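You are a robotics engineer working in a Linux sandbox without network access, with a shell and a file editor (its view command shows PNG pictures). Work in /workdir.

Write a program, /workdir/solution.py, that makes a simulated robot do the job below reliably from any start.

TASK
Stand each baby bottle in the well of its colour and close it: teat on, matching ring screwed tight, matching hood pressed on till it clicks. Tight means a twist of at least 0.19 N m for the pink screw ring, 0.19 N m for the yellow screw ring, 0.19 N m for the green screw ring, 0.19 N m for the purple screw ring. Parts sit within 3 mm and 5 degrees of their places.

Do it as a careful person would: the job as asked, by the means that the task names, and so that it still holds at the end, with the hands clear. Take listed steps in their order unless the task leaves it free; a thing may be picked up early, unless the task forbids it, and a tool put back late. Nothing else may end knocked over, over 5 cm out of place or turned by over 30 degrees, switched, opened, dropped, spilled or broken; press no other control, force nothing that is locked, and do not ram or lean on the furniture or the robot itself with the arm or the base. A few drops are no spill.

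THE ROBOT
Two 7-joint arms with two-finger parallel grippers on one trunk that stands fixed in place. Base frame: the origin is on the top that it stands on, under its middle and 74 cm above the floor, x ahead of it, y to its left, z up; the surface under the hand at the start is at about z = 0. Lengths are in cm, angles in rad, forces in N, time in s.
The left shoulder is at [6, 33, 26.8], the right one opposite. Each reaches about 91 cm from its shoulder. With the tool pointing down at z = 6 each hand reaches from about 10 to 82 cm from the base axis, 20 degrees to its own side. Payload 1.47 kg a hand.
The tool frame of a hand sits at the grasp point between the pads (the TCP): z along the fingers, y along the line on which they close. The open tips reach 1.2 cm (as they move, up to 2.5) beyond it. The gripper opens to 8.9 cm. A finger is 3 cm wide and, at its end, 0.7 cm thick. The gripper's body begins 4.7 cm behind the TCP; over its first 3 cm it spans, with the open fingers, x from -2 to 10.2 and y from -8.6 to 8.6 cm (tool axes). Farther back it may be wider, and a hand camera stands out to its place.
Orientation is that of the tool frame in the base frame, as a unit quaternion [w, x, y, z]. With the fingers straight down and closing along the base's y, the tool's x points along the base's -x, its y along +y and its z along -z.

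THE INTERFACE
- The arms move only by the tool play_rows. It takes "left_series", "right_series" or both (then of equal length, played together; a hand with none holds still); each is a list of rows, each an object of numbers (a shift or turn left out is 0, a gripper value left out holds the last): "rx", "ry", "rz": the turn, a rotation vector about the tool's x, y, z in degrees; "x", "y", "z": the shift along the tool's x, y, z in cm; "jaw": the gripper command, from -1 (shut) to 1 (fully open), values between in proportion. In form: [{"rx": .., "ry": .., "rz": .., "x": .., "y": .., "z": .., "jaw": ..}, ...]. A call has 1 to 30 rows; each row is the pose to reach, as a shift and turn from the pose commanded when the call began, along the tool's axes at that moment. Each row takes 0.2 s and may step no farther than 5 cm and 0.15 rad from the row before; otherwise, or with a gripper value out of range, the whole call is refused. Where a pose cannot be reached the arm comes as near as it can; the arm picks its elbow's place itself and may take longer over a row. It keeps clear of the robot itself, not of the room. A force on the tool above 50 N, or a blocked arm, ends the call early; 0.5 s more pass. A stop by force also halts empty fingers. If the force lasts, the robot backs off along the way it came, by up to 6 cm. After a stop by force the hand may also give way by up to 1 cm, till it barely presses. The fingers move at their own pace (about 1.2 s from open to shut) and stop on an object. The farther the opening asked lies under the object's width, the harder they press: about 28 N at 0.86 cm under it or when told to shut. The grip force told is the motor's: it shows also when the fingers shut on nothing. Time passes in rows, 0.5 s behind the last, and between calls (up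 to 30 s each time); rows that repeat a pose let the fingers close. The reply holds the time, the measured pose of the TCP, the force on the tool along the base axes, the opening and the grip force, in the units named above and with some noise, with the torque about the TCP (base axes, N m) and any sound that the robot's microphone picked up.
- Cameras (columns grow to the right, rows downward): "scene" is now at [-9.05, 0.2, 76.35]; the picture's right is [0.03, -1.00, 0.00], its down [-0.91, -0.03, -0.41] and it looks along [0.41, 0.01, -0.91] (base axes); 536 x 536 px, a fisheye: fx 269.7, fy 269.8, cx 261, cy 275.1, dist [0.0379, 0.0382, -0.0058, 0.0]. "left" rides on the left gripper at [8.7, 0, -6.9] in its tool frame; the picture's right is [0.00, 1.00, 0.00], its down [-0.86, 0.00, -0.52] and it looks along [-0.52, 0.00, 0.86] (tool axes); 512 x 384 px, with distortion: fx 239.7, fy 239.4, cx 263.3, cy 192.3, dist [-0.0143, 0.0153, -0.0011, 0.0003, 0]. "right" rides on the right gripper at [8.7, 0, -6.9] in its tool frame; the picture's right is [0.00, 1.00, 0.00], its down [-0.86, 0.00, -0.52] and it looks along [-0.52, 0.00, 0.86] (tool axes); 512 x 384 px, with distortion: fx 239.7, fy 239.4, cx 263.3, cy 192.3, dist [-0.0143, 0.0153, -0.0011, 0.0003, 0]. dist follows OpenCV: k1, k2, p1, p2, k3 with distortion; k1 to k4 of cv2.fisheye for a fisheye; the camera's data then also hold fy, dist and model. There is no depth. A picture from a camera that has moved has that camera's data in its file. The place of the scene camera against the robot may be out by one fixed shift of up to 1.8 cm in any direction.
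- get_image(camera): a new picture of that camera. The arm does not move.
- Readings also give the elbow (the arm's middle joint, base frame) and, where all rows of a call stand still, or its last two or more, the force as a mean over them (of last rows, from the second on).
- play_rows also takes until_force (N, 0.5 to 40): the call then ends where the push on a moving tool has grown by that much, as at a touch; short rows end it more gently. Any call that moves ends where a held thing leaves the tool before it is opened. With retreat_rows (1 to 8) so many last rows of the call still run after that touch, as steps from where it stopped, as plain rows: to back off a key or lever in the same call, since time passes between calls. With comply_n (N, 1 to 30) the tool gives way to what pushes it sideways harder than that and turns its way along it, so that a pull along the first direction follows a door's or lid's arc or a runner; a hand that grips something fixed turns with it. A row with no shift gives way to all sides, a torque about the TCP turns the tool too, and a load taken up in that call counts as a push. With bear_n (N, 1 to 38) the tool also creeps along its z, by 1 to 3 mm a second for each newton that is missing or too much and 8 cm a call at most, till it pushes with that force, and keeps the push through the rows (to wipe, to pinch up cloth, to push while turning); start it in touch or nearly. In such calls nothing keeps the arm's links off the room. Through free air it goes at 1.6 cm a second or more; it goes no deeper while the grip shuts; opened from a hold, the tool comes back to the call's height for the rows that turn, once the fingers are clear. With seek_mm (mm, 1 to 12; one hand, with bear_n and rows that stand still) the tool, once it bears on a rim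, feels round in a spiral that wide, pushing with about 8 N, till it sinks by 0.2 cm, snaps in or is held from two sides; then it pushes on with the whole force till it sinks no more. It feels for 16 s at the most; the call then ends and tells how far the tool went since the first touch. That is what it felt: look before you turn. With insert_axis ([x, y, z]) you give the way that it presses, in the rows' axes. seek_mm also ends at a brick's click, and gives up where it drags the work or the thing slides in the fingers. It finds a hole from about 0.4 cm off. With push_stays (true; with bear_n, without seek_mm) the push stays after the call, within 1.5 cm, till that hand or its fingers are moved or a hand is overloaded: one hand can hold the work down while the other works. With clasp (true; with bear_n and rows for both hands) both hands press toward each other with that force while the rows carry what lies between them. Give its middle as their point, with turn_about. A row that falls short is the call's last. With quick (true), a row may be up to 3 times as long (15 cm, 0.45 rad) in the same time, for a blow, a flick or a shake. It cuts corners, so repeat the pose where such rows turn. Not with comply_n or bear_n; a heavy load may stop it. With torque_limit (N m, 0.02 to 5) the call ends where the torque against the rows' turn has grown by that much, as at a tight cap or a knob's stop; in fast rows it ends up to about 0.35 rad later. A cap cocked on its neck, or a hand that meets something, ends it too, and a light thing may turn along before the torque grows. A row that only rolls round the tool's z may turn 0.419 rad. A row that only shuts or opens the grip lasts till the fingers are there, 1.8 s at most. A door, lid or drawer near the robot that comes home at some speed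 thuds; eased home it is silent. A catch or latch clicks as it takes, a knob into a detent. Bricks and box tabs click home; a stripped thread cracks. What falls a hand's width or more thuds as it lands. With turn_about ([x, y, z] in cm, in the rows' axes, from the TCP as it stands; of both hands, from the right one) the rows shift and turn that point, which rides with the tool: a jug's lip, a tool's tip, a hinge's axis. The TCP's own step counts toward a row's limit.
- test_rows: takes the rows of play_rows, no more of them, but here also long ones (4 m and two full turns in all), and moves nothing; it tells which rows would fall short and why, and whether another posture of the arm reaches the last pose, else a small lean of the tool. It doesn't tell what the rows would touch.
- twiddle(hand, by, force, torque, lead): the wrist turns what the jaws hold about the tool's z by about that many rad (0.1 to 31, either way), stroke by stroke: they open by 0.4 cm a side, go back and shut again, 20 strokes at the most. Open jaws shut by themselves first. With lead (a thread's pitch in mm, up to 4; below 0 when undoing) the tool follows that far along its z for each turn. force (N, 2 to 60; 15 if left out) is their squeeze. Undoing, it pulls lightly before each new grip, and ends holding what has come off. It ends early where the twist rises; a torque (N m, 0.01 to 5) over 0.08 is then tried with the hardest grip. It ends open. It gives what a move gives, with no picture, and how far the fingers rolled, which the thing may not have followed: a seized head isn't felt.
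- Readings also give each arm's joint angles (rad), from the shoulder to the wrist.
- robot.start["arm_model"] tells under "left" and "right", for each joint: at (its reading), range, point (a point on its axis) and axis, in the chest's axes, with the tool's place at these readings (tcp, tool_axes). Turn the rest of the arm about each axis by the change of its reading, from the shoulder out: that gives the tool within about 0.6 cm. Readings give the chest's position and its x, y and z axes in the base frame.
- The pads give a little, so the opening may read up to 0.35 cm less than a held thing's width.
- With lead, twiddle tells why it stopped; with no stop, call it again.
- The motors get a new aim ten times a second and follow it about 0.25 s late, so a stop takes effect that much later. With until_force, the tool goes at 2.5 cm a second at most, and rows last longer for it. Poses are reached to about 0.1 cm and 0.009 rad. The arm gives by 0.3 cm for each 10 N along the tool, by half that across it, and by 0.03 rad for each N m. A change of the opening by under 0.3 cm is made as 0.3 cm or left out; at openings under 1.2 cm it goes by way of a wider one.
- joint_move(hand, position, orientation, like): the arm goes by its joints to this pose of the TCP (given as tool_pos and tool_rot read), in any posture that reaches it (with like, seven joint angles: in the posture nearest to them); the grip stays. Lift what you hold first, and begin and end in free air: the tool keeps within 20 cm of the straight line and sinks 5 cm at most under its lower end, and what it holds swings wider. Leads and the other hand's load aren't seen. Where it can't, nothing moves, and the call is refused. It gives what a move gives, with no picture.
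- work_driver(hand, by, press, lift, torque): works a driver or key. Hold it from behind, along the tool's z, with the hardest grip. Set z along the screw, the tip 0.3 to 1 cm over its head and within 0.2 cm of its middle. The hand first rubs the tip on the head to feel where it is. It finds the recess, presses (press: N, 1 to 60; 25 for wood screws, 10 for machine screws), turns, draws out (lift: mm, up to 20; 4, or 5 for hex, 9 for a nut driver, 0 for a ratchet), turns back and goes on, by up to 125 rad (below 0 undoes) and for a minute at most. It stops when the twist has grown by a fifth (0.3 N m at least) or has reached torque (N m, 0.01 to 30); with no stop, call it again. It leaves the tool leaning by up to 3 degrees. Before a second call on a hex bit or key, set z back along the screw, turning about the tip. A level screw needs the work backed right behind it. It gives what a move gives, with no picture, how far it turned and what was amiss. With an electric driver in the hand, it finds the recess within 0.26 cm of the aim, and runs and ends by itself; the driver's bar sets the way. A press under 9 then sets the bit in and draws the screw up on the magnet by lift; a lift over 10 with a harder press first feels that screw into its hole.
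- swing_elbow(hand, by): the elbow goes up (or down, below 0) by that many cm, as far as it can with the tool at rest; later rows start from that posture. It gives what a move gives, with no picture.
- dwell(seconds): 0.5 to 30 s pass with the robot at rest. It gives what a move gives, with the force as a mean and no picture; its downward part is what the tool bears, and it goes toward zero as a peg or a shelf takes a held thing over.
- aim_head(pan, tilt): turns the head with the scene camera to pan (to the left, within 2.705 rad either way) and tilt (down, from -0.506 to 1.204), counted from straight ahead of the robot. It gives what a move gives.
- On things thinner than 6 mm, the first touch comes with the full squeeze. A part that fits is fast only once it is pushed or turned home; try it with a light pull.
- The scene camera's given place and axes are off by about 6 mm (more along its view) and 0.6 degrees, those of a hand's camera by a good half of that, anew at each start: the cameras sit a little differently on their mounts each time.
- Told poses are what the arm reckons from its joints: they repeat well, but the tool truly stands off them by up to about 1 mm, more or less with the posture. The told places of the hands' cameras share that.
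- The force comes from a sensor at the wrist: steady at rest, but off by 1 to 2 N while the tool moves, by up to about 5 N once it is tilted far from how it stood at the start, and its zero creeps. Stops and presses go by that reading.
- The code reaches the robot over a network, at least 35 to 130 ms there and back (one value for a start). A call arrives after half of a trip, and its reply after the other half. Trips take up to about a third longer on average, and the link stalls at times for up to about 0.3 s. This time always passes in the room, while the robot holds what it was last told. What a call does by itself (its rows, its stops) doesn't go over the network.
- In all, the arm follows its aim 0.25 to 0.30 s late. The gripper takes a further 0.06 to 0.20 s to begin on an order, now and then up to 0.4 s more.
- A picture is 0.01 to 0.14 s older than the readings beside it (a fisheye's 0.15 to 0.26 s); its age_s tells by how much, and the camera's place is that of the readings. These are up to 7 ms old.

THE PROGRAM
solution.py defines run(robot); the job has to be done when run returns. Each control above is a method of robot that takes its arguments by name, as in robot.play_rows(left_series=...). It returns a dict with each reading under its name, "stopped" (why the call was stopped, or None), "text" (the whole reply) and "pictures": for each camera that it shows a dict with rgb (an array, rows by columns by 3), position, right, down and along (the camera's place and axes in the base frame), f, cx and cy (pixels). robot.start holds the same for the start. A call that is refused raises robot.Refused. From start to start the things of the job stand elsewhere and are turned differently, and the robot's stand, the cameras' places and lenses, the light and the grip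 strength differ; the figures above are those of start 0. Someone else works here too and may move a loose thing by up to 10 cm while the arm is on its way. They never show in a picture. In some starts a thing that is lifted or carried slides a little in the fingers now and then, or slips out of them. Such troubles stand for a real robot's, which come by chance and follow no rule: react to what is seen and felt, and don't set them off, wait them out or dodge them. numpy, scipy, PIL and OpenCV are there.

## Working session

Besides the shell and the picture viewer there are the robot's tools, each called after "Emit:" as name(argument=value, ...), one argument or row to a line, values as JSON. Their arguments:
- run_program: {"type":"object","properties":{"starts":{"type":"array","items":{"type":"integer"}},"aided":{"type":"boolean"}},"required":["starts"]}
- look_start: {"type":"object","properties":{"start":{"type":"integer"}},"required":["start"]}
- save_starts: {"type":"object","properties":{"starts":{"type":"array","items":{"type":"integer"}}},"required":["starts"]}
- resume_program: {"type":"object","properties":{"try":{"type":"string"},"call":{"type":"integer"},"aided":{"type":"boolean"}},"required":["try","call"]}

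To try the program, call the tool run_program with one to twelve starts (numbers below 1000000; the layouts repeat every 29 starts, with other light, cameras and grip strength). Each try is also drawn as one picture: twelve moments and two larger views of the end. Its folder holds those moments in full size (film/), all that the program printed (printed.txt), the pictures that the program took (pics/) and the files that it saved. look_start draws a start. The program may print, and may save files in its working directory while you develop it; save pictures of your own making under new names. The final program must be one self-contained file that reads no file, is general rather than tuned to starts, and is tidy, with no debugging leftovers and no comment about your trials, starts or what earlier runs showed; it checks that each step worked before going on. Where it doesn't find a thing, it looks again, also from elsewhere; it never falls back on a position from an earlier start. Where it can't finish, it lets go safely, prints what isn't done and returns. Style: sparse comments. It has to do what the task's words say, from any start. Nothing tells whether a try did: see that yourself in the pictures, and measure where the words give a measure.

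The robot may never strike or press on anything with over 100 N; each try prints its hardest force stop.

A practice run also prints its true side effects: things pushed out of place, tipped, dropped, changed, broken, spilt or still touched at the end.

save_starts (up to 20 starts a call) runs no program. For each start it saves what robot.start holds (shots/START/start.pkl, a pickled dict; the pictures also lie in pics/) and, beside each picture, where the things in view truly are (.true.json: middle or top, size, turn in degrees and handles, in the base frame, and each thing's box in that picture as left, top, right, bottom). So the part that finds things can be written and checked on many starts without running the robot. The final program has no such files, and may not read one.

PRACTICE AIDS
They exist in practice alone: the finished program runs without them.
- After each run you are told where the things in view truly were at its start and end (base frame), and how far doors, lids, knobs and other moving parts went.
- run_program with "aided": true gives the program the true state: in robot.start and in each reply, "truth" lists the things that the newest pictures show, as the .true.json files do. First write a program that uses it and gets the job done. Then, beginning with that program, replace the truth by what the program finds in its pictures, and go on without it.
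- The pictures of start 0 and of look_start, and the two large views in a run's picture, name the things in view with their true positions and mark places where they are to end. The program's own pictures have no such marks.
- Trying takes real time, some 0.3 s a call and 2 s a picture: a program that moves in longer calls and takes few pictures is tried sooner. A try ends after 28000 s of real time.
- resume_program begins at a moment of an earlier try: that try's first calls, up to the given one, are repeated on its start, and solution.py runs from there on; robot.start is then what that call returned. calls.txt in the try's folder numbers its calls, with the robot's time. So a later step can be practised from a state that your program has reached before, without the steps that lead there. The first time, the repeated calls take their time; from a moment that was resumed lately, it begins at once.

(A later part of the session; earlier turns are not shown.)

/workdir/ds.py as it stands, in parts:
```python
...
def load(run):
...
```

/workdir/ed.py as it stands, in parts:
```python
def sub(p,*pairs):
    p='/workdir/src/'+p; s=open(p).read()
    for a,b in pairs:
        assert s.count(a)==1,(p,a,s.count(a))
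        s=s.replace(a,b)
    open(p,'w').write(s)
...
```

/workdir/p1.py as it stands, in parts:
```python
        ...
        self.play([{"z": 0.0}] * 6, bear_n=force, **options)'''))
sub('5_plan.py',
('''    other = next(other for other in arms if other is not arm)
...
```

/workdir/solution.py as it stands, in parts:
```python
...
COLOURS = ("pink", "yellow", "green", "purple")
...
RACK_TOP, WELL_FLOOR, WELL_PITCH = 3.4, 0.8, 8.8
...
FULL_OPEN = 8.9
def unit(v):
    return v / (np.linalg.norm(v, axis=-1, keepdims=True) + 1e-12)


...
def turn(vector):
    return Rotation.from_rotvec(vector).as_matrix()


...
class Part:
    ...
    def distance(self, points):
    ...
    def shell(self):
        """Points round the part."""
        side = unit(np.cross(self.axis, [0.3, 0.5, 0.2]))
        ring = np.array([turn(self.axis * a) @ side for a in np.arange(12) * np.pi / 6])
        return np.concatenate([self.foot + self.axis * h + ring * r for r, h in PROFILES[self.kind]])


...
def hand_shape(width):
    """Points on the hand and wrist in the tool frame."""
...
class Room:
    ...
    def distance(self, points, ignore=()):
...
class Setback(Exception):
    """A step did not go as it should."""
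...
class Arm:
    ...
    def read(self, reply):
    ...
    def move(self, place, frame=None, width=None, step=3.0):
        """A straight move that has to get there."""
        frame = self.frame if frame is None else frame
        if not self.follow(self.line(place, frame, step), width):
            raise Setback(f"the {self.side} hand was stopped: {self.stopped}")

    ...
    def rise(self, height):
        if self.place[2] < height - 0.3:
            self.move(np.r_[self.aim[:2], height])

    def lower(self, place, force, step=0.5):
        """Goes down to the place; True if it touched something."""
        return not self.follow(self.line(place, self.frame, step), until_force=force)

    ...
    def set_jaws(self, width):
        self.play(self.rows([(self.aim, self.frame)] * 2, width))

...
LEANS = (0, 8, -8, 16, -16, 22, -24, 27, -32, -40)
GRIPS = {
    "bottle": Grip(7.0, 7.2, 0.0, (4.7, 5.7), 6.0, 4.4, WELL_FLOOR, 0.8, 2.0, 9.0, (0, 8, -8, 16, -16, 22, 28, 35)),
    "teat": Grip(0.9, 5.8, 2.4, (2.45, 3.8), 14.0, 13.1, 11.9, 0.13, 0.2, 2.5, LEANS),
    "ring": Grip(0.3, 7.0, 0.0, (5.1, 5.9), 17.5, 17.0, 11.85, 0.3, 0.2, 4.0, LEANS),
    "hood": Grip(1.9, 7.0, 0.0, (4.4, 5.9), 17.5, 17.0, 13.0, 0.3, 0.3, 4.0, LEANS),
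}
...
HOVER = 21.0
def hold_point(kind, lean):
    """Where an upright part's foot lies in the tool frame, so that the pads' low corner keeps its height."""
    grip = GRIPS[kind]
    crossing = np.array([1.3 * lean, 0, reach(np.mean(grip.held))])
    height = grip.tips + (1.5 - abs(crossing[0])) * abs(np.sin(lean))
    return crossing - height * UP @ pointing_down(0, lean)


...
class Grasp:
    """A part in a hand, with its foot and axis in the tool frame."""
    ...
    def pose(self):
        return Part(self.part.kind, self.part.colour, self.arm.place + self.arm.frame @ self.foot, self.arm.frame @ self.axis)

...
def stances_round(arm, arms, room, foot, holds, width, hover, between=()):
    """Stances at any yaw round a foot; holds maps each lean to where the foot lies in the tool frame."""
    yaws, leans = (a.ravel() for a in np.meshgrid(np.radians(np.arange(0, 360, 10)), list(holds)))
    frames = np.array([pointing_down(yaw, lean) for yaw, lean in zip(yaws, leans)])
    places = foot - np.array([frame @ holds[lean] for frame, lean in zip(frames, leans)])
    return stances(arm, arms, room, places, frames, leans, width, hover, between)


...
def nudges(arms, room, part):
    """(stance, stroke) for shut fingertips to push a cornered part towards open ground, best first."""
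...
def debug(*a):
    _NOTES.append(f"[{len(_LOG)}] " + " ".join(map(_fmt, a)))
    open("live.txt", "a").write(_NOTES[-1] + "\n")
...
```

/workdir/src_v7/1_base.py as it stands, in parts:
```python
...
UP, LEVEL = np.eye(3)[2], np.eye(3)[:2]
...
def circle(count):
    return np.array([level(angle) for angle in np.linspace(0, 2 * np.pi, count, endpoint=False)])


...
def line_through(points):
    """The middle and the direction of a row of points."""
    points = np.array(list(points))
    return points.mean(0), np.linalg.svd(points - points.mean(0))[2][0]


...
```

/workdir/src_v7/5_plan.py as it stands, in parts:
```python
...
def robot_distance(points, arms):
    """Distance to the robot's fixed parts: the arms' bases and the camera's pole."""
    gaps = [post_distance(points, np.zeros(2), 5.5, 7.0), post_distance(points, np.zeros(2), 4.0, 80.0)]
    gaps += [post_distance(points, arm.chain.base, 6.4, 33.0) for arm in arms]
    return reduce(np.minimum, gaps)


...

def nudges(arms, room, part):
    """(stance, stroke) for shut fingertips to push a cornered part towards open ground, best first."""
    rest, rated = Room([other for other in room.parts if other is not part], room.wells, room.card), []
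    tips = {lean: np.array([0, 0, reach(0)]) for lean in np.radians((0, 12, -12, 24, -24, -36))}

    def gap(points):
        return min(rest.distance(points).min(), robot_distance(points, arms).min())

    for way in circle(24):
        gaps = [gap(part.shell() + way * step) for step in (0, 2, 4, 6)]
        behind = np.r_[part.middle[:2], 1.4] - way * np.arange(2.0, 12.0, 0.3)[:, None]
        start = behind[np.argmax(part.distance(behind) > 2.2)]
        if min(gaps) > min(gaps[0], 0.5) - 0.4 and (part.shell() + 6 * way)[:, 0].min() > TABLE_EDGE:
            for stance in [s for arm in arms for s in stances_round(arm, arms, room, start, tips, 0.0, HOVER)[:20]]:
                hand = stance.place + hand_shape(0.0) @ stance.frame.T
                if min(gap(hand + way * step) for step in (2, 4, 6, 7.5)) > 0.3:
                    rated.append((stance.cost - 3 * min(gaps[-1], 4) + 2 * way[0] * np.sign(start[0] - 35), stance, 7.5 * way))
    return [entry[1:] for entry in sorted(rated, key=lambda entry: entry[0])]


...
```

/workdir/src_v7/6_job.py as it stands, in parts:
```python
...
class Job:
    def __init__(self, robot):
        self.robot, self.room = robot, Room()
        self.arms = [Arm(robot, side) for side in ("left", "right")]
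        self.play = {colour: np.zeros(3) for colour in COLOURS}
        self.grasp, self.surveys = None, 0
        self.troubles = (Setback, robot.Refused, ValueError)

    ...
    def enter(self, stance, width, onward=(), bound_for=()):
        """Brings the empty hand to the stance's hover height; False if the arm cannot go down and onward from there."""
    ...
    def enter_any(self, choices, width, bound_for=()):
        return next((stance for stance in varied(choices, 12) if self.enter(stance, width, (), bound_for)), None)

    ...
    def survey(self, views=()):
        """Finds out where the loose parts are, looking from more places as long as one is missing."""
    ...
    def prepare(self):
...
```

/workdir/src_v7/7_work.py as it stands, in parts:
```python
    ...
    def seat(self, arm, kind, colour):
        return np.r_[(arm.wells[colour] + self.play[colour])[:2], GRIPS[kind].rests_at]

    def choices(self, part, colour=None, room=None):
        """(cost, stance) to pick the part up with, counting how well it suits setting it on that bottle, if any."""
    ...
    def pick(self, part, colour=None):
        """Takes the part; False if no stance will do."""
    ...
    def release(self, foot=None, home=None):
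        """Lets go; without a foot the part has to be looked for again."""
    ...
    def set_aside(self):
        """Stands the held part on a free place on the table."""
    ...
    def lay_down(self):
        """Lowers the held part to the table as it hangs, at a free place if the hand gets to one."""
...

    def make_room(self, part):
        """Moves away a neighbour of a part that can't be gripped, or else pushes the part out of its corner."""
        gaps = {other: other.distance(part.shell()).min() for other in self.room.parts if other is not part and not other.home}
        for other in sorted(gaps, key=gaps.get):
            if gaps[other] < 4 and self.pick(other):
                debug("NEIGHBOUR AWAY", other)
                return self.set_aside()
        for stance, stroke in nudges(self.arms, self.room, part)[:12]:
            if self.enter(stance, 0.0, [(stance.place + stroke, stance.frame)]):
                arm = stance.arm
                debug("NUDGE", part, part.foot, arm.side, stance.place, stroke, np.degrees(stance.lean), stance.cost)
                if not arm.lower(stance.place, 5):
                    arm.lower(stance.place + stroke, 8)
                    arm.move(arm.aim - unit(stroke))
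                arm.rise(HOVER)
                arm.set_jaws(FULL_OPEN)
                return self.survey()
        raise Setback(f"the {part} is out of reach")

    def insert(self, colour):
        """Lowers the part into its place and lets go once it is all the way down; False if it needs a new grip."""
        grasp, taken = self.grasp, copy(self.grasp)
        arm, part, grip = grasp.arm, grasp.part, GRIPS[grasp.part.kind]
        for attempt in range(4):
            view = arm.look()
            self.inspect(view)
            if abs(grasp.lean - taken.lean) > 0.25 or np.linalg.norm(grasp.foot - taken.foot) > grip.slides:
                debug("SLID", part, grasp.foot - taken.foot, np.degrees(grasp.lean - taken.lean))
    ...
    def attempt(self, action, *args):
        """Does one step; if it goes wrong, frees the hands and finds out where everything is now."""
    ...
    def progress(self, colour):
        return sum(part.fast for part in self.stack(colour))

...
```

View /workdir/runs/040_start2/film.png

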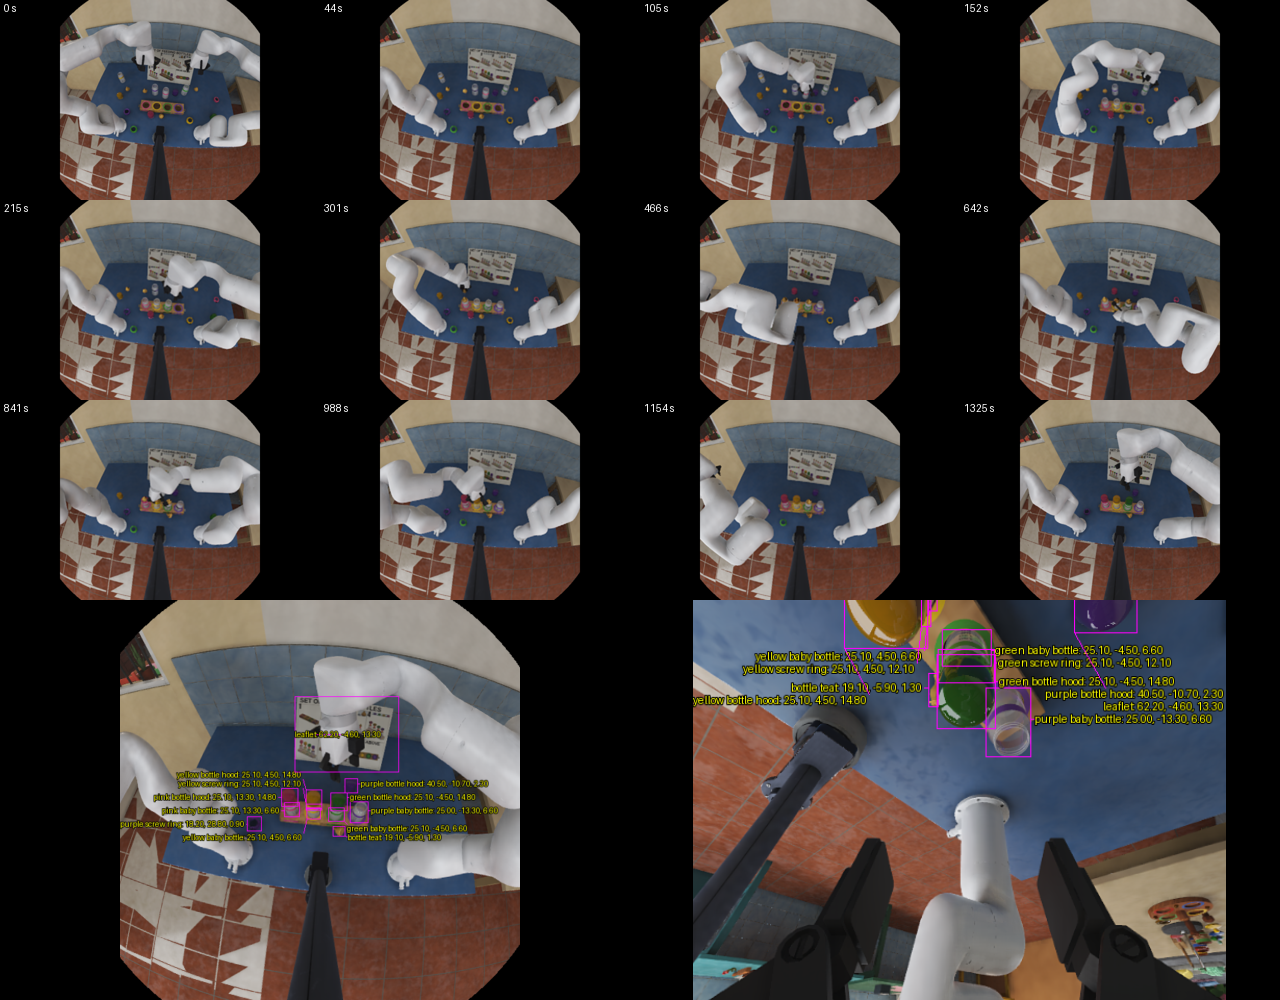

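```bash
cd /workdir && sed -n '160,205p;298,326p' runs/040_start2/notes.txt | cut -c1-260; cat t13.py; cat src/3_space.py
```

```text
[249] put teat True high 0.02 off [0.02 0.01 0.02] [0.  0.1 0.3]
[252] seat bottle green quality 0.74 shift [ 0.03 -0.03  0.  ] [25.11 -4.48  0.8 ]
[252] seat teat green quality 1.00 shift [0.01 0.03 0.  ] [25.12 -4.45 11.9 ]
[252] check ([25.14 -4.4  11.9 ], [-0.01 -0.03  1.  ], 1.00)
[252] ===== purple teat
[256] test every row is in reach
[257] pick pink hood [0. 0. 1.] right lean 8.00 fold 0 cost 5.28
[258] locate pink hood 1.50 score 0.49 quality 0.77 [17.99  8.85  0.  ]
[261] locate pink hood 1.50 score 0.49 quality 0.89 [18.04  8.86  0.  ]
[264] in hand pink hood quality 1.00 shift [-0.01 -0.    0.  ] pivot 0.00 foot [18.05  8.89 -0.  ]
[264] NEIGHBOUR AWAY pink hood
[265] test every row is in reach
[265] carry at 22.36 goal cost 0.86
[267] in hand pink hood quality 0.98 shift [ 0.08 -0.   -0.05] pivot 0.42 foot [39.97  7.98 12.1 ]
[270] aside pink hood [40.06  7.98  0.06]
[275] test every row is in reach
[276] NUDGE teat [18.59  1.13  2.2 ] right [17.87  7.49  3.85] [-0.  -7.5  0. ] 12.00 3.52
[296] ways (([0. 0. 1.], 0.38), ([ 0.75 -0.52 -0.41], 0.65), ([-0.08  0.91 -0.41], 0.78), ([ 0.75 -0.52 -0.41], 0.65), ([-0.3   0.86 -0.41], 0.68), ([-0.6  -0.69 -0.41], 0.38), ([-0.83 -0.37 -0.41], 0.47))
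[296] found teat [18.92 -4.17  2.2 ] [-0.08  0.91 -0.41] 0.89
[296] missing ()
[299] test every row is in reach
[300] NUDGE teat [18.92 -4.17  2.2 ] left [18.22 -7.22  3.85] [0.  7.5 0. ] 12.00 5.45
[324] ways (([0. 0. 1.], 0.23), ([ 0.58 -0.71 -0.41], 0.66), ([ 0.59 -0.69 -0.41], 0.68), ([ 0.18  0.89 -0.41], 0.51), ([-0.87 -0.26 -0.41], 0.30), ([-0.9  -0.14 -0.41], 0.19), ([ 0.57 -0.71 -0.41], 0.66))
[324] found teat [18.01 -0.04  2.2 ] [ 0.59 -0.69 -0.41] 0.61
[324] missing ()
[324] SETBACK the teat is out of reach 
[342] ways (([0. 0. 1.], 0.22), ([ 0.57 -0.71 -0.41], 0.67), ([ 0.19  0.89 -0.41], 0.58), ([ 0.6  -0.69 -0.41], 0.68), ([-0.86 -0.31 -0.41], 0.37), ([ 0.57 -0.72 -0.41], 0.65), ([-0.9  -0.15 -0.41], 0.23))
[342] found teat [18.   -0.03  2.2 ] [ 0.6  -0.69 -0.41] 0.74
[342] missing ()
[342] ===== purple teat
[342] SETBACK the teat is out of reach 
[356] ways (([0. 0. 1.], 0.46), ([ 0.77 -0.5  -0.41], 0.41), ([ 0.77 -0.5  -0.41], 0.41), ([ 0.11  0.91 -0.41], 0.72), ([-0.91 -0.02 -0.41], 0.21), ([ 0.11  0.91 -0.41], 0.72), ([-0.37  0.83 -0.41], 0.38))
[356] found teat [18.64 -2.51  2.2 ] [ 0.11  0.91 -0.41] 0.85
[356] missing ()
[356] ===== purple teat
[358] test every row is in reach
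[359] NUDGE teat [18.64 -2.51  2.2 ] right [18.37 -5.57  3.85] [0.  7.5 0. ] 12.00 6.46
[379] ways (([0. 0. 1.], 0.48), ([ 0.11  0.91 -0.41], 0.72), ([ 0.1   0.91 -0.41], 0.72), ([ 0.77 -0.49 -0.41], 0.22), ([-0.7  -0.59 -0.41], 0.34), ([ 0.11  0.91 -0.41], 0.72), ([ 0.47 -0.78 -0.41], 0.12))
[379] found teat [18.72 -1.55  2.2 ] [ 0.11  0.91 -0.41] 0.60
[379] missing ()
[382] test every row is in reach
[383] NUDGE teat [18.72 -1.55  2.2 ] right [18.01  3.67  3.42] [-0.  -7.5  0. ] -36.00 9.18
[386] SETBACK the right hand fell short 
[402] ways (([0. 0. 1.], 0.36), ([ 0.57  0.71 -0.41], 0.50), ([ 0.42  0.81 -0.41], 0.41), ([ 0.32 -0.85 -0.41], 0.39), ([-0.06  0.91 -0.41], 0.30), ([ 0.4   0.82 -0.41], 0.59), ([ 0.91 -0.02 -0.41], 0.23))
[402] found teat [18.28 -7.75  2.2 ] [ 0.4   0.82 -0.41] 0.70
[402] missing ()
[579] seat bottle yellow quality 0.64 shift [-0.01  0.01  0.  ] [25.14  4.46  0.8 ]
[581] put yellow hood False high -0.35 off [ 0.02  0.03 -0.35] [-0.1 -0.4  3. ]
[582] hood [25.29  4.35 12.05] False True [-2.3  1.8 24.5]
[585] seat bottle yellow quality 0.64 shift [ 0.04 -0.03  0.  ] [25.18  4.43  0.8 ]
[585] check ([24.88  4.17 13.  ], [-0.01  0.01  1.  ], 0.62)
[585] ===== purple teat
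[585] SETBACK the teat is out of reach 
[604] missing ((teat, None), (ring, green))
[617] ways (([0. 0. 1.], 1.12), ([ 0.  0. -1.], 0.99), ([ 0.  0. -1.], 0.99), ([0.83 0.55 0.  ], 0.74), ([0.44 0.9  0.  ], 0.62), ([-0.87 -0.49  0.  ], 0.75), ([-0.37 -0.93  0.  ], 0.61), ([-0.99  0.15  0.  ], 0.54))
[617] found green ring [10.88 13.5   0.  ] [0. 0. 1.] 1.08
[617] ways (([0. 0. 1.], 0.43), ([ 0.42  0.81 -0.41], 0.71), ([ 0.42  0.81 -0.41], 0.71), ([ 0.09 -0.91 -0.41], 0.39), ([ 0.72  0.56 -0.41], 0.34), ([-0.03  0.91 -0.41], 0.47), ([ 0.91  0.07 -0.41], 0.19))
[617] found teat [18.28 -7.74  2.2 ] [ 0.42  0.81 -0.41] 0.70
[617] missing ()
[617] ===== purple teat
[617] SETBACK the teat is out of reach 
[635] missing ((teat, None), (ring, green))
[648] ways (([0. 0. 1.], 1.12), ([ 0.  0. -1.], 1.03), ([ 0.  0. -1.], 1.03), ([0.87 0.49 0.  ], 0.74), ([0.47 0.88 0.  ], 0.62), ([-0.45 -0.89  0.  ], 0.66), ([-0.87 -0.49  0.  ], 0.74), ([-0.98  0.18  0.  ], 0.53))
[648] found green ring [10.89 13.5   0.  ] [0. 0. 1.] 1.08
[648] ways (([0. 0. 1.], 0.41), ([ 0.45  0.79 -0.41], 0.73), ([ 0.45  0.79 -0.41], 0.73), ([ 0.71  0.57 -0.41], 0.35), ([ 0.09 -0.91 -0.41], 0.42), ([ 0.74 -0.54 -0.41], 0.23), ([-0.    0.91 -0.41], 0.52))
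[648] found teat [18.25 -7.69  2.2 ] [ 0.45  0.79 -0.41] 0.71
[648] missing ()
[648] ===== purple teat
[648] SETBACK the teat is out of reach 
[662] ways (([0. 0. 1.], 1.20), ([ 0.  0. -1.], 1.04), ([ 0.  0. -1.], 1.04), ([0.89 0.45 0.  ], 0.73), ([0.47 0.88 0.  ], 0.66), ([-0.37 -0.93  0.  ], 0.66), ([-0.85 -0.53  0.  ], 0.73), ([ 0.99 -0.15  0.  ], 0.55))
[662] found green ring [10.91 13.49  0.  ] [0. 0. 1.] 1.09
[662] ways (([0. 0. 1.], 0.45), ([ 0.43  0.8  -0.41], 0.67), ([ 0.43  0.8  -0.41], 0.67), ([ 0.04 -0.91 -0.41], 0.36), ([ 0.71  0.57 -0.41], 0.32), ([-0.04  0.91 -0.41], 0.50), ([ 0.87 -0.29 -0.41], 0.30))
[662] found teat [18.29 -7.73  2.2 ] [ 0.43  0.8  -0.41] 0.69
[662] missing ()
[662] ===== green ring
import time,pickle,re,numpy as np,solution as S
from solution import *
S.debug=lambda *a:None
def vec(s): return np.array(s.split(),float)
def setup(s,upto,gone):
    st=pickle.load(open(f'shots/{s}/start.pkl','rb'))
    class R: start=st; Refused=KeyError
    j=Job(R()); parts={}; n=0
    for l in open(f'runs/036_start{s}/live.txt'):
        i=int(l[1:l.index(']')])
        if i>upto: break
        m=re.search(r'\] found (?:(\w+) )?(\w+) \[(.*?)\] \[(.*?)\]',l)
        if m:
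            n+=1; parts[(m[1],m[2]) if m[1] else n]=Part(m[2],m[1],vec(m[3]),unit(vec(m[4])))
        if 'calibration' in l: v=vec(l[l.rindex('[')+1:l.rindex(']')])
    j.room.wells={c:np.r_[v[7:9],RACK_TOP]+level(v[9])*WELL_PITCH*(k-1.5) for k,c in enumerate(COLOURS)}
    j.room.parts=list(parts.values())
    return j,parts[gone]
for s,upto,c in ((4,94,'yellow'),(16,97,'yellow'),(12,75,'pink'),(18,138,'purple')):
    j,p=setup(s,upto,(c,'bottle'))
    t=time.time(); ch=j.choices(p)
    print(s,p.foot,p.axis,len(ch),round(time.time()-t,1),[(round(float(c),1),st.arm.side,int(st.fold),round(np.degrees(st.lean)),st.place.round(1).tolist()) for c,st in ch[:2]])
    print('   near',[(str(q),q.foot[:2].round().tolist()) for q in j.room.parts if q is not p and np.linalg.norm(q.spot-p.middle*[1,1,0])<11],'rack',j.room.rack_distance(p.shell()).min().round(1),'robot',robot_distance(p.shell(),j.arms).min().round(1))
    t=time.time(); nd=nudges(j.arms,j.room,p)
    print('   nudge',len(nd),round(time.time()-t,1),[(round(float(st.cost),1),st.arm.side,int(st.fold),round(np.degrees(st.lean)),st.place.round(1).tolist(),w.round(1).tolist()) for st,w in nd[:2]])


# ---------------------------------------------------------------- what is in the way

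@dataclass(eq=False)
class Part:
    kind: str
    colour: str | None
    foot: np.ndarray
    axis: np.ndarray = field(default_factory=UP.copy)
    home: str | None = None  # the colour of the well that it stands in or over
    fast: bool = False       # nothing more has to be done to it there
    views: tuple = ()        # for a part that may have fallen over, the views that tell how it lies

    def __str__(self):
        return f"{self.colour} {self.kind}" if self.colour else self.kind

    @property
    def upright(self):
        return self.axis[2] > 0.98

    @property
    def headlong(self):
        return self.axis[2] < -0.9

    @property
    def perched(self):
        return self.shell()[:, 2].min() > 0.6

    @property
    def middle(self):
        return self.foot + self.axis * self.height / 2

    @property
    def waist(self):
        return self.foot + self.axis * WAIST[self.kind]

    @property
    def spot(self):
        return self.waist * [1, 1, 0]

    @property
    def height(self):
        return PROFILES[self.kind][:, 1].max()

    def distance(self, points):
        offset = points - self.foot
        along = offset @ self.axis
        across = np.sqrt(np.abs(np.einsum("...i,...i", offset, offset) - along ** 2))
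        corners = PROFILES[self.kind]
        widest = corners[:, 0].argmax()
        radius = np.interp(along, corners[widest:, 1], corners[widest:, 0])
        return outside(across - radius, np.abs(along - self.height / 2) - self.height / 2)

    def shell(self):
        """Points round the part."""
        side = unit(np.cross(self.axis, [0.3, 0.5, 0.2]))
        ring = np.array([turn(self.axis * a) @ side for a in np.arange(12) * np.pi / 6])
        return np.concatenate([self.foot + self.axis * h + ring * r for r, h in PROFILES[self.kind]])


def outside(*gaps):
    """Distance to a solid, from the distances to its pairs of faces."""
    return np.sqrt(sum(np.maximum(gap, 0) ** 2 for gap in gaps)) + np.minimum(reduce(np.maximum, gaps), 0)


def post_distance(points, centre, radius, top):
    return outside(np.hypot(points[..., 0] - centre[0], points[..., 1] - centre[1]) - radius, points[..., 2] - top)


def hand_shape(width):
    """Points on the hand and wrist in the tool frame."""
    return np.concatenate([*finger_shapes(width),
                           box((-2.4, 3.0), (-5, 5), (-4.3, -8), 2.5), box((-3.8, 3.8), (-5, 5), (-10, -15), 2.5),
                           box((-6.0, -3.0), (-2.6, 2.6), (-7.8, -11.6)), box((7.4, 11.3), (-1.6, 1.6), (-6, -9.8)),
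                           box((4.0, 7.0), (-1.6, 1.6), (-9, -13), 2.0),
                           circle(12) * 4.5 - UP * 18, circle(12) * 4.5 - UP * 22])


@dataclass
class Room:
    """The things on the table, as far as they have been seen."""
    parts: list = field(default_factory=list)
    wells: dict = field(default_factory=dict)
    card: tuple | None = None

    def distance(self, points, ignore=()):
        far = max([68.0] + [part.foot[0] + 7 for part in self.parts])
        gaps = [far - points[..., 0]]
        low, high = points.reshape(-1, 3).min(0) - 6, points.reshape(-1, 3).max(0) + 6
        for part in self.parts:
            ends = np.array([part.foot, part.foot + part.axis * part.height])
            if part not in ignore and (ends.max(0) > low).all() and (ends.min(0) < high).all():
                gaps.append(part.distance(points))
        if self.wells:
            gaps.append(self.rack_distance(points))
        if self.card:
            foot, yaw = self.card
            deep, wide = np.abs((points - foot) @ level(yaw)), np.abs((points - foot) @ level(yaw + np.pi / 2))
            slope = unit(np.array([CARD[2], CARD[0] / 2]))
            gaps.append(outside(wide - CARD[1] / 2, (deep - CARD[0] / 2) * slope[0] + points[..., 2] * slope[1],
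                                points[..., 2] - CARD[2]) - 0.7)
        return reduce(np.minimum, gaps)

    def rack_shell(self):
        middle, along = line_through(self.wells.values())
        corners = box(np.array([-2, 2]) * WELL_PITCH, np.array([-0.5, 0.5]) * WELL_PITCH, (-RACK_TOP, 0), 3.0)
        return middle + corners @ [along, np.cross(UP, along), UP]

    def rack_distance(self, points):
        middle, along = line_through(self.wells.values())
        offset = points - middle
        lengthwise, across = np.abs(offset @ along), np.abs(offset @ np.cross(UP, along))
        return np.minimum(outside(lengthwise - 2 * WELL_PITCH - 0.1, across - WELL_PITCH / 2, points[..., 2] - RACK_TOP),
                          outside(lengthwise - 2 * WELL_PITCH - 2.2, across - 1.5, points[..., 2] - 2.0))


class Chain:
    """An arm's kinematics, for many postures at once."""

    # Joints 2 to 6 to start from. The first fold keeps joint 3; the others keep joint 5 and reach close to the base.
    FOLDS = np.array([(-0.3, 0, 2.3, 0, 1.2), (-0.3, -0.8, 2.8, 2.6, -0.4), (-0.3, 0.8, 2.8, -2.6, -0.4)])

    def __init__(self, model, chest):
        self.at, self.limits = np.array(model["at"]), np.array(model["range"])
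        self.points, self.axes = np.array(model["point"]) + chest, unit(np.array(model["axis"]))
        self.tcp = np.array(model["tcp"]) + chest
        self.tool = Rotation.from_matrix(np.array(model["tool_axes"]).T).as_matrix()
        self.base = self.points[0] * [1, 1, 0]

    def forward(self, joints):
        spins = turn((self.axes * (joints - self.at)[..., None]).reshape(-1, 3)).reshape(-1, 7, 3, 3)
        frame, shift, points, axes = np.eye(3)[None].repeat(len(joints), 0), 0, [], []
        for point, axis, spin in zip(self.points, self.axes, spins.swapaxes(0, 1)):
            points.append(frame @ point + shift)
            axes.append(frame @ axis)
            frame = frame @ spin
            shift = points[-1] - frame @ point
        return frame @ self.tcp + shift, frame @ self.tool, np.stack(points, 1), np.stack(axes, 1)

    def heading(self, places):
        return bearing(places - self.base)

    def solve(self, places, frames, folds, joints=None):
        """Joints for each pose and fold, and whether they reach it."""
        free = np.arange(7) != np.where(folds == 0, 2, 4)[:, None]
        if joints is None:
            joints = np.zeros((len(places), 7))
            joints[:, 0] = self.heading(places) * self.axes[0, 2] - self.FOLDS[folds, 1]
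            joints[:, 1:6] = self.FOLDS[folds]
            _, tool, _, axes = self.forward(joints)
            joints[:, 6] = np.arctan2(dot(np.cross(tool[..., 0], frames[..., 0]), axes[:, 6]),
                                      dot(tool[..., 0], frames[..., 0]))[:, 0]
        low, high = self.limits.T + [[0.08], [-0.08]]
        for _ in range(16):
            tcp, tool, points, axes = self.forward(joints)
            error = np.c_[(places - tcp) / 30, np.cross(tool, frames, axis=1).sum(2) / 2]
            slopes = np.concatenate([np.cross(axes, tcp[:, None] - points) / 30, axes], 2) * free[..., None]
            step = (slopes @ np.linalg.solve(slopes.swapaxes(1, 2) @ slopes + 3e-4 * np.eye(6), error[..., None]))[..., 0]
            joints = joints + step / np.maximum(1, np.abs(step).max(1, keepdims=True) / 0.3)
            joints = np.c_[np.clip(joints[:, :6], low[:6], high[:6]), wrap(joints[:, 6])]
        return joints, (np.linalg.norm(error, axis=1) < 0.005) & (np.abs(joints[:, 6]) < high[6] - 0.1)

    def links(self, joints):
        """Points along the middle of the upper arm, the forearm and the wrist."""
        points = self.forward(joints)[2]
        shares = np.linspace(0, 1, 6)[:, None]
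        return [points[:, a, None] + shares * (points[:, b] - points[:, a])[:, None] for a, b in ((1, 3), (3, 5), (5, 6))]
```

```bash
cd /workdir && python3 - <<'E'
from ed import *
s=open('src/7_work.py').read()
a=s.index('    def make_room(self, part):'); b=s.index('    def insert(self, colour):')
new='''    def fish_out(self, part):
        """Pinches a small part any way round and lays it on a free place; False if no hand gets at it."""
        holds = {lean: hold_point("ring", lean) for lean in np.radians(LEANS)}
        picks = [pick for arm in self.arms if part.kind != "bottle" for pick in
                 stances_round(arm, self.arms, self.room, part.middle * [1, 1, 0], holds, 7.0, HOVER, [part])]
        picks = [pick for pick in picks if part.distance(pick.place + hand_shape(7.0) @ pick.frame.T).min() > 0.3]
        stance = self.enter_any(sorted(picks, key=lambda pick: pick.cost), 7.0)
        if stance is None:
            return False
        arm, closing = stance.arm, GRIPS[part.kind].closing
        debug("FISH", part, part.foot, part.axis, arm.side, stance.place, stance.frame[:, 1], np.degrees(stance.lean), stance.cost)
        if not arm.lower(stance.place, 5):
            arm.set_jaws(closing)
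            debug("  fished", arm.width)
            self.grasp = Grasp(arm, part, (part.foot - arm.place) @ arm.frame, part.axis @ arm.frame)
            self.room.parts.remove(part)
            self.lay_down()
            debug("  laid", arm.width, self.grasp.pose.foot)
            self.release()
        return True

    def nudge(self, part):
        """Pushes a part out of its corner with the shut fingertips; False if no hand gets at it."""
        for stance, stroke in nudges(self.arms, self.room, part)[:12]:
            if self.enter(stance, 0.0, [(stance.place + stroke, stance.frame)]):
                arm = stance.arm
                debug("NUDGE", part, part.foot, arm.side, stance.place, stroke, np.degrees(stance.lean), stance.cost)
                if not arm.lower(stance.place, 5):
                    arm.lower(stance.place + stroke, 8)
                    arm.move(arm.aim - unit(stroke))
                arm.rise(HOVER)
                arm.set_jaws(FULL_OPEN)
                return True
        return False

    def make_room(self, part):
        """Moves away a neighbour of a part that can't be gripped, or else tries the two other ways in turn."""
        gaps = {other: other.distance(part.shell()).min() for other in self.room.parts if other is not part and not other.home}
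        for other in sorted(gaps, key=gaps.get):
            if gaps[other] < 4 and self.pick(other):
                debug("NEIGHBOUR AWAY", other)
                return self.set_aside()
        self.shifts.reverse()
        if not any(shift(part) for shift in self.shifts):
            raise Setback(f"the {part} is out of reach")
        self.survey()

'''
open('src/7_work.py','w').write(s[:a]+new+s[b:])
sub('src/6_job.py',("        self.grasp, self.surveys = None, 0\n","        self.grasp, self.surveys, self.shifts = None, 0, [self.nudge, self.fish_out]\n"))
E
./mk.sh && cat > t14.py <<'E'
import time,pickle,numpy as np,solution as S
from solution import *
S.debug=lambda *a:None
st=pickle.load(open('shots/2/start.pkl','rb'))
class R: start=st; Refused=KeyError
j=Job(R())
j.room.wells={c:np.array([25.1,13.3-8.87*k,RACK_TOP]) for k,c in enumerate(COLOURS)}
for hoods in (0,1):
  for foot,axis in (([18.59,1.13,2.2],[-0.1,0.91,-0.41]),([18.01,-0.04,2.2],[0.59,-0.69,-0.41]),([18.28,-7.75,2.2],[0.4,0.82,-0.41]),([18.72,-1.55,2.2],[0.11,0.91,-0.41]),([16.6,-1.55,2.2],[0.91,0,-0.41]),([19.7,-1.55,2.2],[-0.91,0,-0.41]),([31.7,-1.55,2.2],[0,0.91,-0.41])):
    part=Part('teat',None,np.array(foot),unit(np.array(axis)))
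    j.room.parts=[Part(k,None,np.r_[w[:2],GRIPS[k].rests_at],home=c) for k in ('bottle','hood' if hoods else 'teat') for c,w in j.room.wells.items()]+[part]
    out=[]
    for op in (7.0,):
        holds = {lean: hold_point("ring", lean) for lean in np.radians(LEANS)}
        picks=[p for arm in j.arms for p in stances_round(arm,j.arms,j.room,part.middle*[1,1,0],holds,op,HOVER,[part])]
        n=len(picks)
        picks=sorted([p for p in picks if part.distance(p.place+hand_shape(op)@p.frame.T).min()>0.3],key=lambda p:p.cost)
        out.append((n,len(picks),[(round(float(p.cost),1),p.arm.side,int(p.fold),round(np.degrees(p.lean)),p.frame[:,1].round(1).tolist()) for p in picks[:2]]))
    print(hoods,foot,axis,'right',len(j.choices(part)),'nudge',len(nudges(j.arms,j.room,part)),out)
E
python3 t14.py
```

```text
0 [18.59, 1.13, 2.2] [-0.1, 0.91, -0.41] right 0 nudge 19 [(4, 4, [(9.6, 'right', 0, 16, [0.0, 1.0, 0.0]), (9.7, 'left', 0, 16, [0.0, 1.0, 0.0])])]
0 [18.01, -0.04, 2.2] [0.59, -0.69, -0.41] right 0 nudge 0 [(0, 0, [])]
0 [18.28, -7.75, 2.2] [0.4, 0.82, -0.41] right 0 nudge 0 [(0, 0, [])]
0 [18.72, -1.55, 2.2] [0.11, 0.91, -0.41] right 0 nudge 6 [(0, 0, [])]
0 [16.6, -1.55, 2.2] [0.91, 0, -0.41] right 4 nudge 28 [(3, 3, [(10.7, 'left', 0, 16, [0.0, 1.0, 0.0]), (10.8, 'right', 0, 16, [0.0, 1.0, 0.0])])]
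0 [19.7, -1.55, 2.2] [-0.91, 0, -0.41] right 0 nudge 75 [(10, 10, [(8.2, 'right', 0, -24, [0.2, -1.0, 0.0]), (8.4, 'left', 0, 8, [0.2, 1.0, 0.0])])]
0 [31.7, -1.55, 2.2] [0, 0.91, -0.41] right 0 nudge 55 [(18, 18, [(5.6, 'left', 0, 16, [0.0, -1.0, 0.0]), (5.6, 'right', 0, 16, [0.0, -1.0, 0.0])])]
1 [18.59, 1.13, 2.2] [-0.1, 0.91, -0.41] right 0 nudge 22 [(4, 4, [(9.6, 'right', 0, 16, [0.0, 1.0, 0.0]), (9.7, 'left', 0, 16, [0.0, 1.0, 0.0])])]
1 [18.01, -0.04, 2.2] [0.59, -0.69, -0.41] right 0 nudge 0 [(0, 0, [])]
1 [18.28, -7.75, 2.2] [0.4, 0.82, -0.41] right 0 nudge 0 [(0, 0, [])]
1 [18.72, -1.55, 2.2] [0.11, 0.91, -0.41] right 0 nudge 0 [(0, 0, [])]
1 [16.6, -1.55, 2.2] [0.91, 0, -0.41] right 4 nudge 19 [(3, 3, [(10.7, 'left', 0, 16, [0.0, 1.0, 0.0]), (10.8, 'right', 0, 16, [0.0, 1.0, 0.0])])]
1 [19.7, -1.55, 2.2] [-0.91, 0, -0.41] right 0 nudge 73 [(8, 8, [(8.4, 'left', 0, 8, [0.2, 1.0, 0.0]), (8.4, 'right', 0, 8, [0.2, 1.0, 0.0])])]
1 [31.7, -1.55, 2.2] [0, 0.91, -0.41] right 0 nudge 50 [(12, 12, [(5.6, 'left', 0, 16, [0.0, -1.0, 0.0]), (5.6, 'right', 0, 16, [0.0, -1.0, 0.0])])]Traceback (most recent call last):
  File "<stdin>", line 53, in <module>
  File "/workdir/ed.py", line 2, in sub
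    p='/workdir/src/'+p; s=open(p).read()
                           ~~~~^^^
FileNotFoundError: [Errno 2] No such file or directory: '/workdir/src/src/6_job.py'
```

```bash
cd /workdir && python3 - <<'E'
from ed import *
sub('6_job.py',("        self.grasp, self.surveys = None, 0\n","        self.grasp, self.surveys, self.shifts = None, 0, [self.nudge, self.fish_out]\n"))
sub('7_work.py',('''        holds = {lean: hold_point("ring", lean) for lean in np.radians(LEANS)}
        picks = [pick for arm in self.arms if part.kind != "bottle" for pick in
                 stances_round(arm, self.arms, self.room, part.middle * [1, 1, 0], holds, 7.0, HOVER, [part])]
        picks = [pick for pick in picks if part.distance(pick.place + hand_shape(7.0) @ pick.frame.T).min() > 0.3]
        stance = self.enter_any(sorted(picks, key=lambda pick: pick.cost), 7.0)
''','''        stance = self.enter_any(pinches(self.arms, self.room, part), 7.0)
'''))
sub('5_plan.py',('''def nudges(arms, room, part):''','''def pinches(arms, room, part):
    """Stances with a fallen part between the fingers any way round, a little towards its open side; best first."""
    spots = part.middle * [1, 1, 0] + circle(12) * 1.1
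    spot = spots[np.minimum(room.distance(spots + UP, [part]), robot_distance(spots, arms)).argmax()]
    holds = {lean: hold_point("ring", lean) for lean in np.radians(LEANS)}
    found = [stance for arm in arms for stance in stances_round(arm, arms, room, spot, holds, 7.0, HOVER, [part])
             if part.distance(stance.place + hand_shape(7.0) @ stance.frame.T).min() > 0.3]
    return sorted(found, key=lambda stance: stance.cost)


def nudges(arms, room, part):'''))
s=open('t14.py').read()
a=s.index("    out=[]"); b=s.index("    print(hoods")
s=s[:a]+"    picks=pinches(j.arms,j.room,part); out=(len(picks),[(round(float(p.cost),1),p.arm.side,int(p.fold),round(np.degrees(p.lean)),p.frame[:,1].round(1).tolist()) for p in picks[:2]])\n"+s[b:]
open('t14.py','w').write(s)
E
./mk.sh && python3 t14.py
```

```text
0 [18.59, 1.13, 2.2] [-0.1, 0.91, -0.41] right 0 nudge 19 (32, [(6.4, 'right', 0, 16, [0.3, 0.9, 0.0]), (6.5, 'left', 0, 16, [0.3, 0.9, 0.0])])
0 [18.01, -0.04, 2.2] [0.59, -0.69, -0.41] right 0 nudge 0 (0, [])
0 [18.28, -7.75, 2.2] [0.4, 0.82, -0.41] right 0 nudge 0 (22, [(4.3, 'left', 0, 16, [0.0, 1.0, 0.0]), (4.5, 'right', 0, 16, [0.0, 1.0, 0.0])])
0 [18.72, -1.55, 2.2] [0.11, 0.91, -0.41] right 0 nudge 6 (14, [(8.5, 'right', 0, 8, [0.0, 1.0, 0.0]), (8.5, 'left', 0, 8, [0.0, 1.0, 0.0])])
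0 [16.6, -1.55, 2.2] [0.91, 0, -0.41] right 4 nudge 28 (22, [(6.8, 'left', 0, 8, [-0.3, 0.9, 0.0]), (6.9, 'right', 0, 8, [-0.3, 0.9, 0.0])])
0 [19.7, -1.55, 2.2] [-0.91, 0, -0.41] right 0 nudge 75 (47, [(3.9, 'left', 0, 0, [-0.3, 0.9, 0.0]), (4.0, 'left', 0, 8, [-0.3, 0.9, 0.0])])
0 [31.7, -1.55, 2.2] [0, 0.91, -0.41] right 0 nudge 55 (75, [(1.7, 'left', 0, 16, [0.0, -1.0, 0.0]), (1.7, 'right', 0, 16, [0.0, -1.0, 0.0])])
1 [18.59, 1.13, 2.2] [-0.1, 0.91, -0.41] right 0 nudge 22 (28, [(6.4, 'right', 0, 16, [0.3, 0.9, 0.0]), (6.5, 'left', 0, 16, [0.3, 0.9, 0.0])])
1 [18.01, -0.04, 2.2] [0.59, -0.69, -0.41] right 0 nudge 0 (0, [])
1 [18.28, -7.75, 2.2] [0.4, 0.82, -0.41] right 0 nudge 0 (22, [(4.3, 'left', 0, 16, [0.0, 1.0, 0.0]), (4.5, 'right', 0, 16, [0.0, 1.0, 0.0])])
1 [18.72, -1.55, 2.2] [0.11, 0.91, -0.41] right 0 nudge 0 (12, [(8.5, 'right', 0, 8, [0.0, 1.0, 0.0]), (8.5, 'left', 0, 8, [0.0, 1.0, 0.0])])
1 [16.6, -1.55, 2.2] [0.91, 0, -0.41] right 4 nudge 19 (20, [(6.8, 'left', 0, 8, [-0.3, 0.9, 0.0]), (6.9, 'right', 0, 8, [-0.3, 0.9, 0.0])])
1 [19.7, -1.55, 2.2] [-0.91, 0, -0.41] right 0 nudge 73 (35, [(4.0, 'left', 0, 8, [-0.3, 0.9, 0.0]), (4.1, 'right', 0, 8, [-0.3, 0.9, 0.0])])
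1 [31.7, -1.55, 2.2] [0, 0.91, -0.41] right 0 nudge 50 (68, [(1.7, 'left', 0, 16, [0.0, -1.0, 0.0]), (1.7, 'right', 0, 16, [0.0, -1.0, 0.0])])
```

```bash
cd /workdir && python3 - <<'E'
from ed import *
sub('5_plan.py',("    spots = part.middle * [1, 1, 0] + circle(12) * 1.1\n","    spots = (part.shell().min(0) + part.shell().max(0)) * [0.5, 0.5, 0] + circle(12) * 1.1\n"))
sub('7_work.py',('''        stance = self.enter_any(pinches(self.arms, self.room, part), 7.0)
''','''        stance = self.enter_any([] if part.kind == "bottle" else pinches(self.arms, self.room, part), 7.0)
'''))
E
./mk.sh && python3 t14.py | cut -c1-150
cat > x5.py <<'E'

# dev only: tips teats over close to the rack, to practise getting them out; ends after the teats
_carry = Job.carry
_left = [2]
def _drop_carry(self, seat, height, between=()):
    kind, arm = self.grasp.part.kind, self.grasp.arm
    if seat[2] < 0.5 or kind != "teat" or not _left[0]: return _carry(self, seat, height, between)
    _left[0] -= 1
    rng = np.random.default_rng(int(abs(self.robot.start["left_tool_pos"][0]) * 1000) + _left[0])
    mid, along = line_through(self.room.wells.values())
    spot = np.r_[mid[0] - 7.0 - rng.uniform(0, 0.6), np.clip(mid[1] + rng.uniform(-10, 10), -14, 14), 0]
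    ok = self.room.distance(spot[None] + UP)[0] > 2.3 and _carry(self, spot, 14.0)
    if not ok:
        spot[0] = mid[0] + 7.2
        ok = self.room.distance(spot[None] + UP)[0] > 2.3 and _carry(self, spot, 14.0)
    if not ok: return _carry(self, seat, height, between)
    arm.lower(arm.aim - UP * rng.uniform(6, 9), 5)
    debug("DROP", self.grasp.part, self.grasp.pose.foot)
    arm.set_jaws(5.8); arm.set_jaws(5.8)
    raise Setback("dropped on purpose")
Job.carry = _drop_carry
def _work(self):
    self.prepare()
    setbacks = dict.fromkeys(COLOURS, 0)
    for patience in (3, 6):
        for goal in (1, 2):
            for colour in COLOURS:
                while self.progress(colour) < goal and setbacks[colour] < patience:
                    setbacks[colour] += not self.attempt(self.advance, colour)
Job.work = _work
E
./mk.sh x5.py
```

```text
0 [18.59, 1.13, 2.2] [-0.1, 0.91, -0.41] right 0 nudge 19 (20, [(7.4, 'right', 0, 16, [0.3, 0.9, 0.0]), (7.5, 'left', 0, 16, [0.3, 0.9, 0.0])])
0 [18.01, -0.04, 2.2] [0.59, -0.69, -0.41] right 0 nudge 0 (17, [(7.2, 'right', 0, -16, [0.2, -1.0, 0.0]), (7.4, 'left', 0, -16, [0.2, -1.0, 0.0])])
0 [18.28, -7.75, 2.2] [0.4, 0.82, -0.41] right 0 nudge 0 (42, [(3.1, 'left', 0, 16, [0.0, 1.0, 0.0]), (3.3, 'right', 0, 16, [0.0, 1.0, 0.0])])
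0 [18.72, -1.55, 2.2] [0.11, 0.91, -0.41] right 0 nudge 6 (18, [(6.7, 'right', 0, -16, [0.0, -1.0, 0.0]), (6.8, 'left', 0, -16, [0.0, -1.0, 0.0])])
0 [16.6, -1.55, 2.2] [0.91, 0, -0.41] right 4 nudge 28 (40, [(5.7, 'left', 0, 8, [-0.3, 0.9, 0.0]), (5.8, 'right', 0, 8, [-0.3, 0.9, 0.0])])
0 [19.7, -1.55, 2.2] [-0.91, 0, -0.41] right 0 nudge 75 (40, [(4.5, 'left', 0, 8, [-0.3, 0.9, 0.0]), (4.6, 'right', 0, 8, [-0.3, 0.9, 0.0])])
0 [31.7, -1.55, 2.2] [0, 0.91, -0.41] right 0 nudge 55 (81, [(1.7, 'left', 0, 16, [0.0, -1.0, 0.0]), (1.7, 'right', 0, 16, [0.0, -1.0, 0.0])])
1 [18.59, 1.13, 2.2] [-0.1, 0.91, -0.41] right 0 nudge 22 (20, [(7.4, 'right', 0, 16, [0.3, 0.9, 0.0]), (7.5, 'left', 0, 16, [0.3, 0.9, 0.0])])
1 [18.01, -0.04, 2.2] [0.59, -0.69, -0.41] right 0 nudge 0 (12, [(8.1, 'left', 0, 8, [0.2, 1.0, 0.0]), (8.1, 'right', 0, 8, [0.2, 1.0, 0.0])])
1 [18.28, -7.75, 2.2] [0.4, 0.82, -0.41] right 0 nudge 0 (40, [(3.1, 'left', 0, 16, [0.0, 1.0, 0.0]), (3.3, 'right', 0, 16, [0.0, 1.0, 0.0])])
1 [18.72, -1.55, 2.2] [0.11, 0.91, -0.41] right 0 nudge 0 (12, [(7.8, 'right', 0, 8, [0.0, 1.0, 0.0]), (7.8, 'left', 0, 8, [0.0, 1.0, 0.0])])
1 [16.6, -1.55, 2.2] [0.91, 0, -0.41] right 4 nudge 19 (28, [(5.7, 'left', 0, 8, [-0.3, 0.9, 0.0]), (5.8, 'right', 0, 8, [-0.3, 0.9, 0.0])])
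1 [19.7, -1.55, 2.2] [-0.91, 0, -0.41] right 0 nudge 73 (32, [(4.5, 'left', 0, 8, [-0.3, 0.9, 0.0]), (4.6, 'right', 0, 8, [-0.3, 0.9, 0.0])])
1 [31.7, -1.55, 2.2] [0, 0.91, -0.41] right 0 nudge 50 (71, [(1.7, 'left', 0, 16, [0.0, -1.0, 0.0]), (1.7, 'right', 0, 16, [0.0, -1.0, 0.0])])
```

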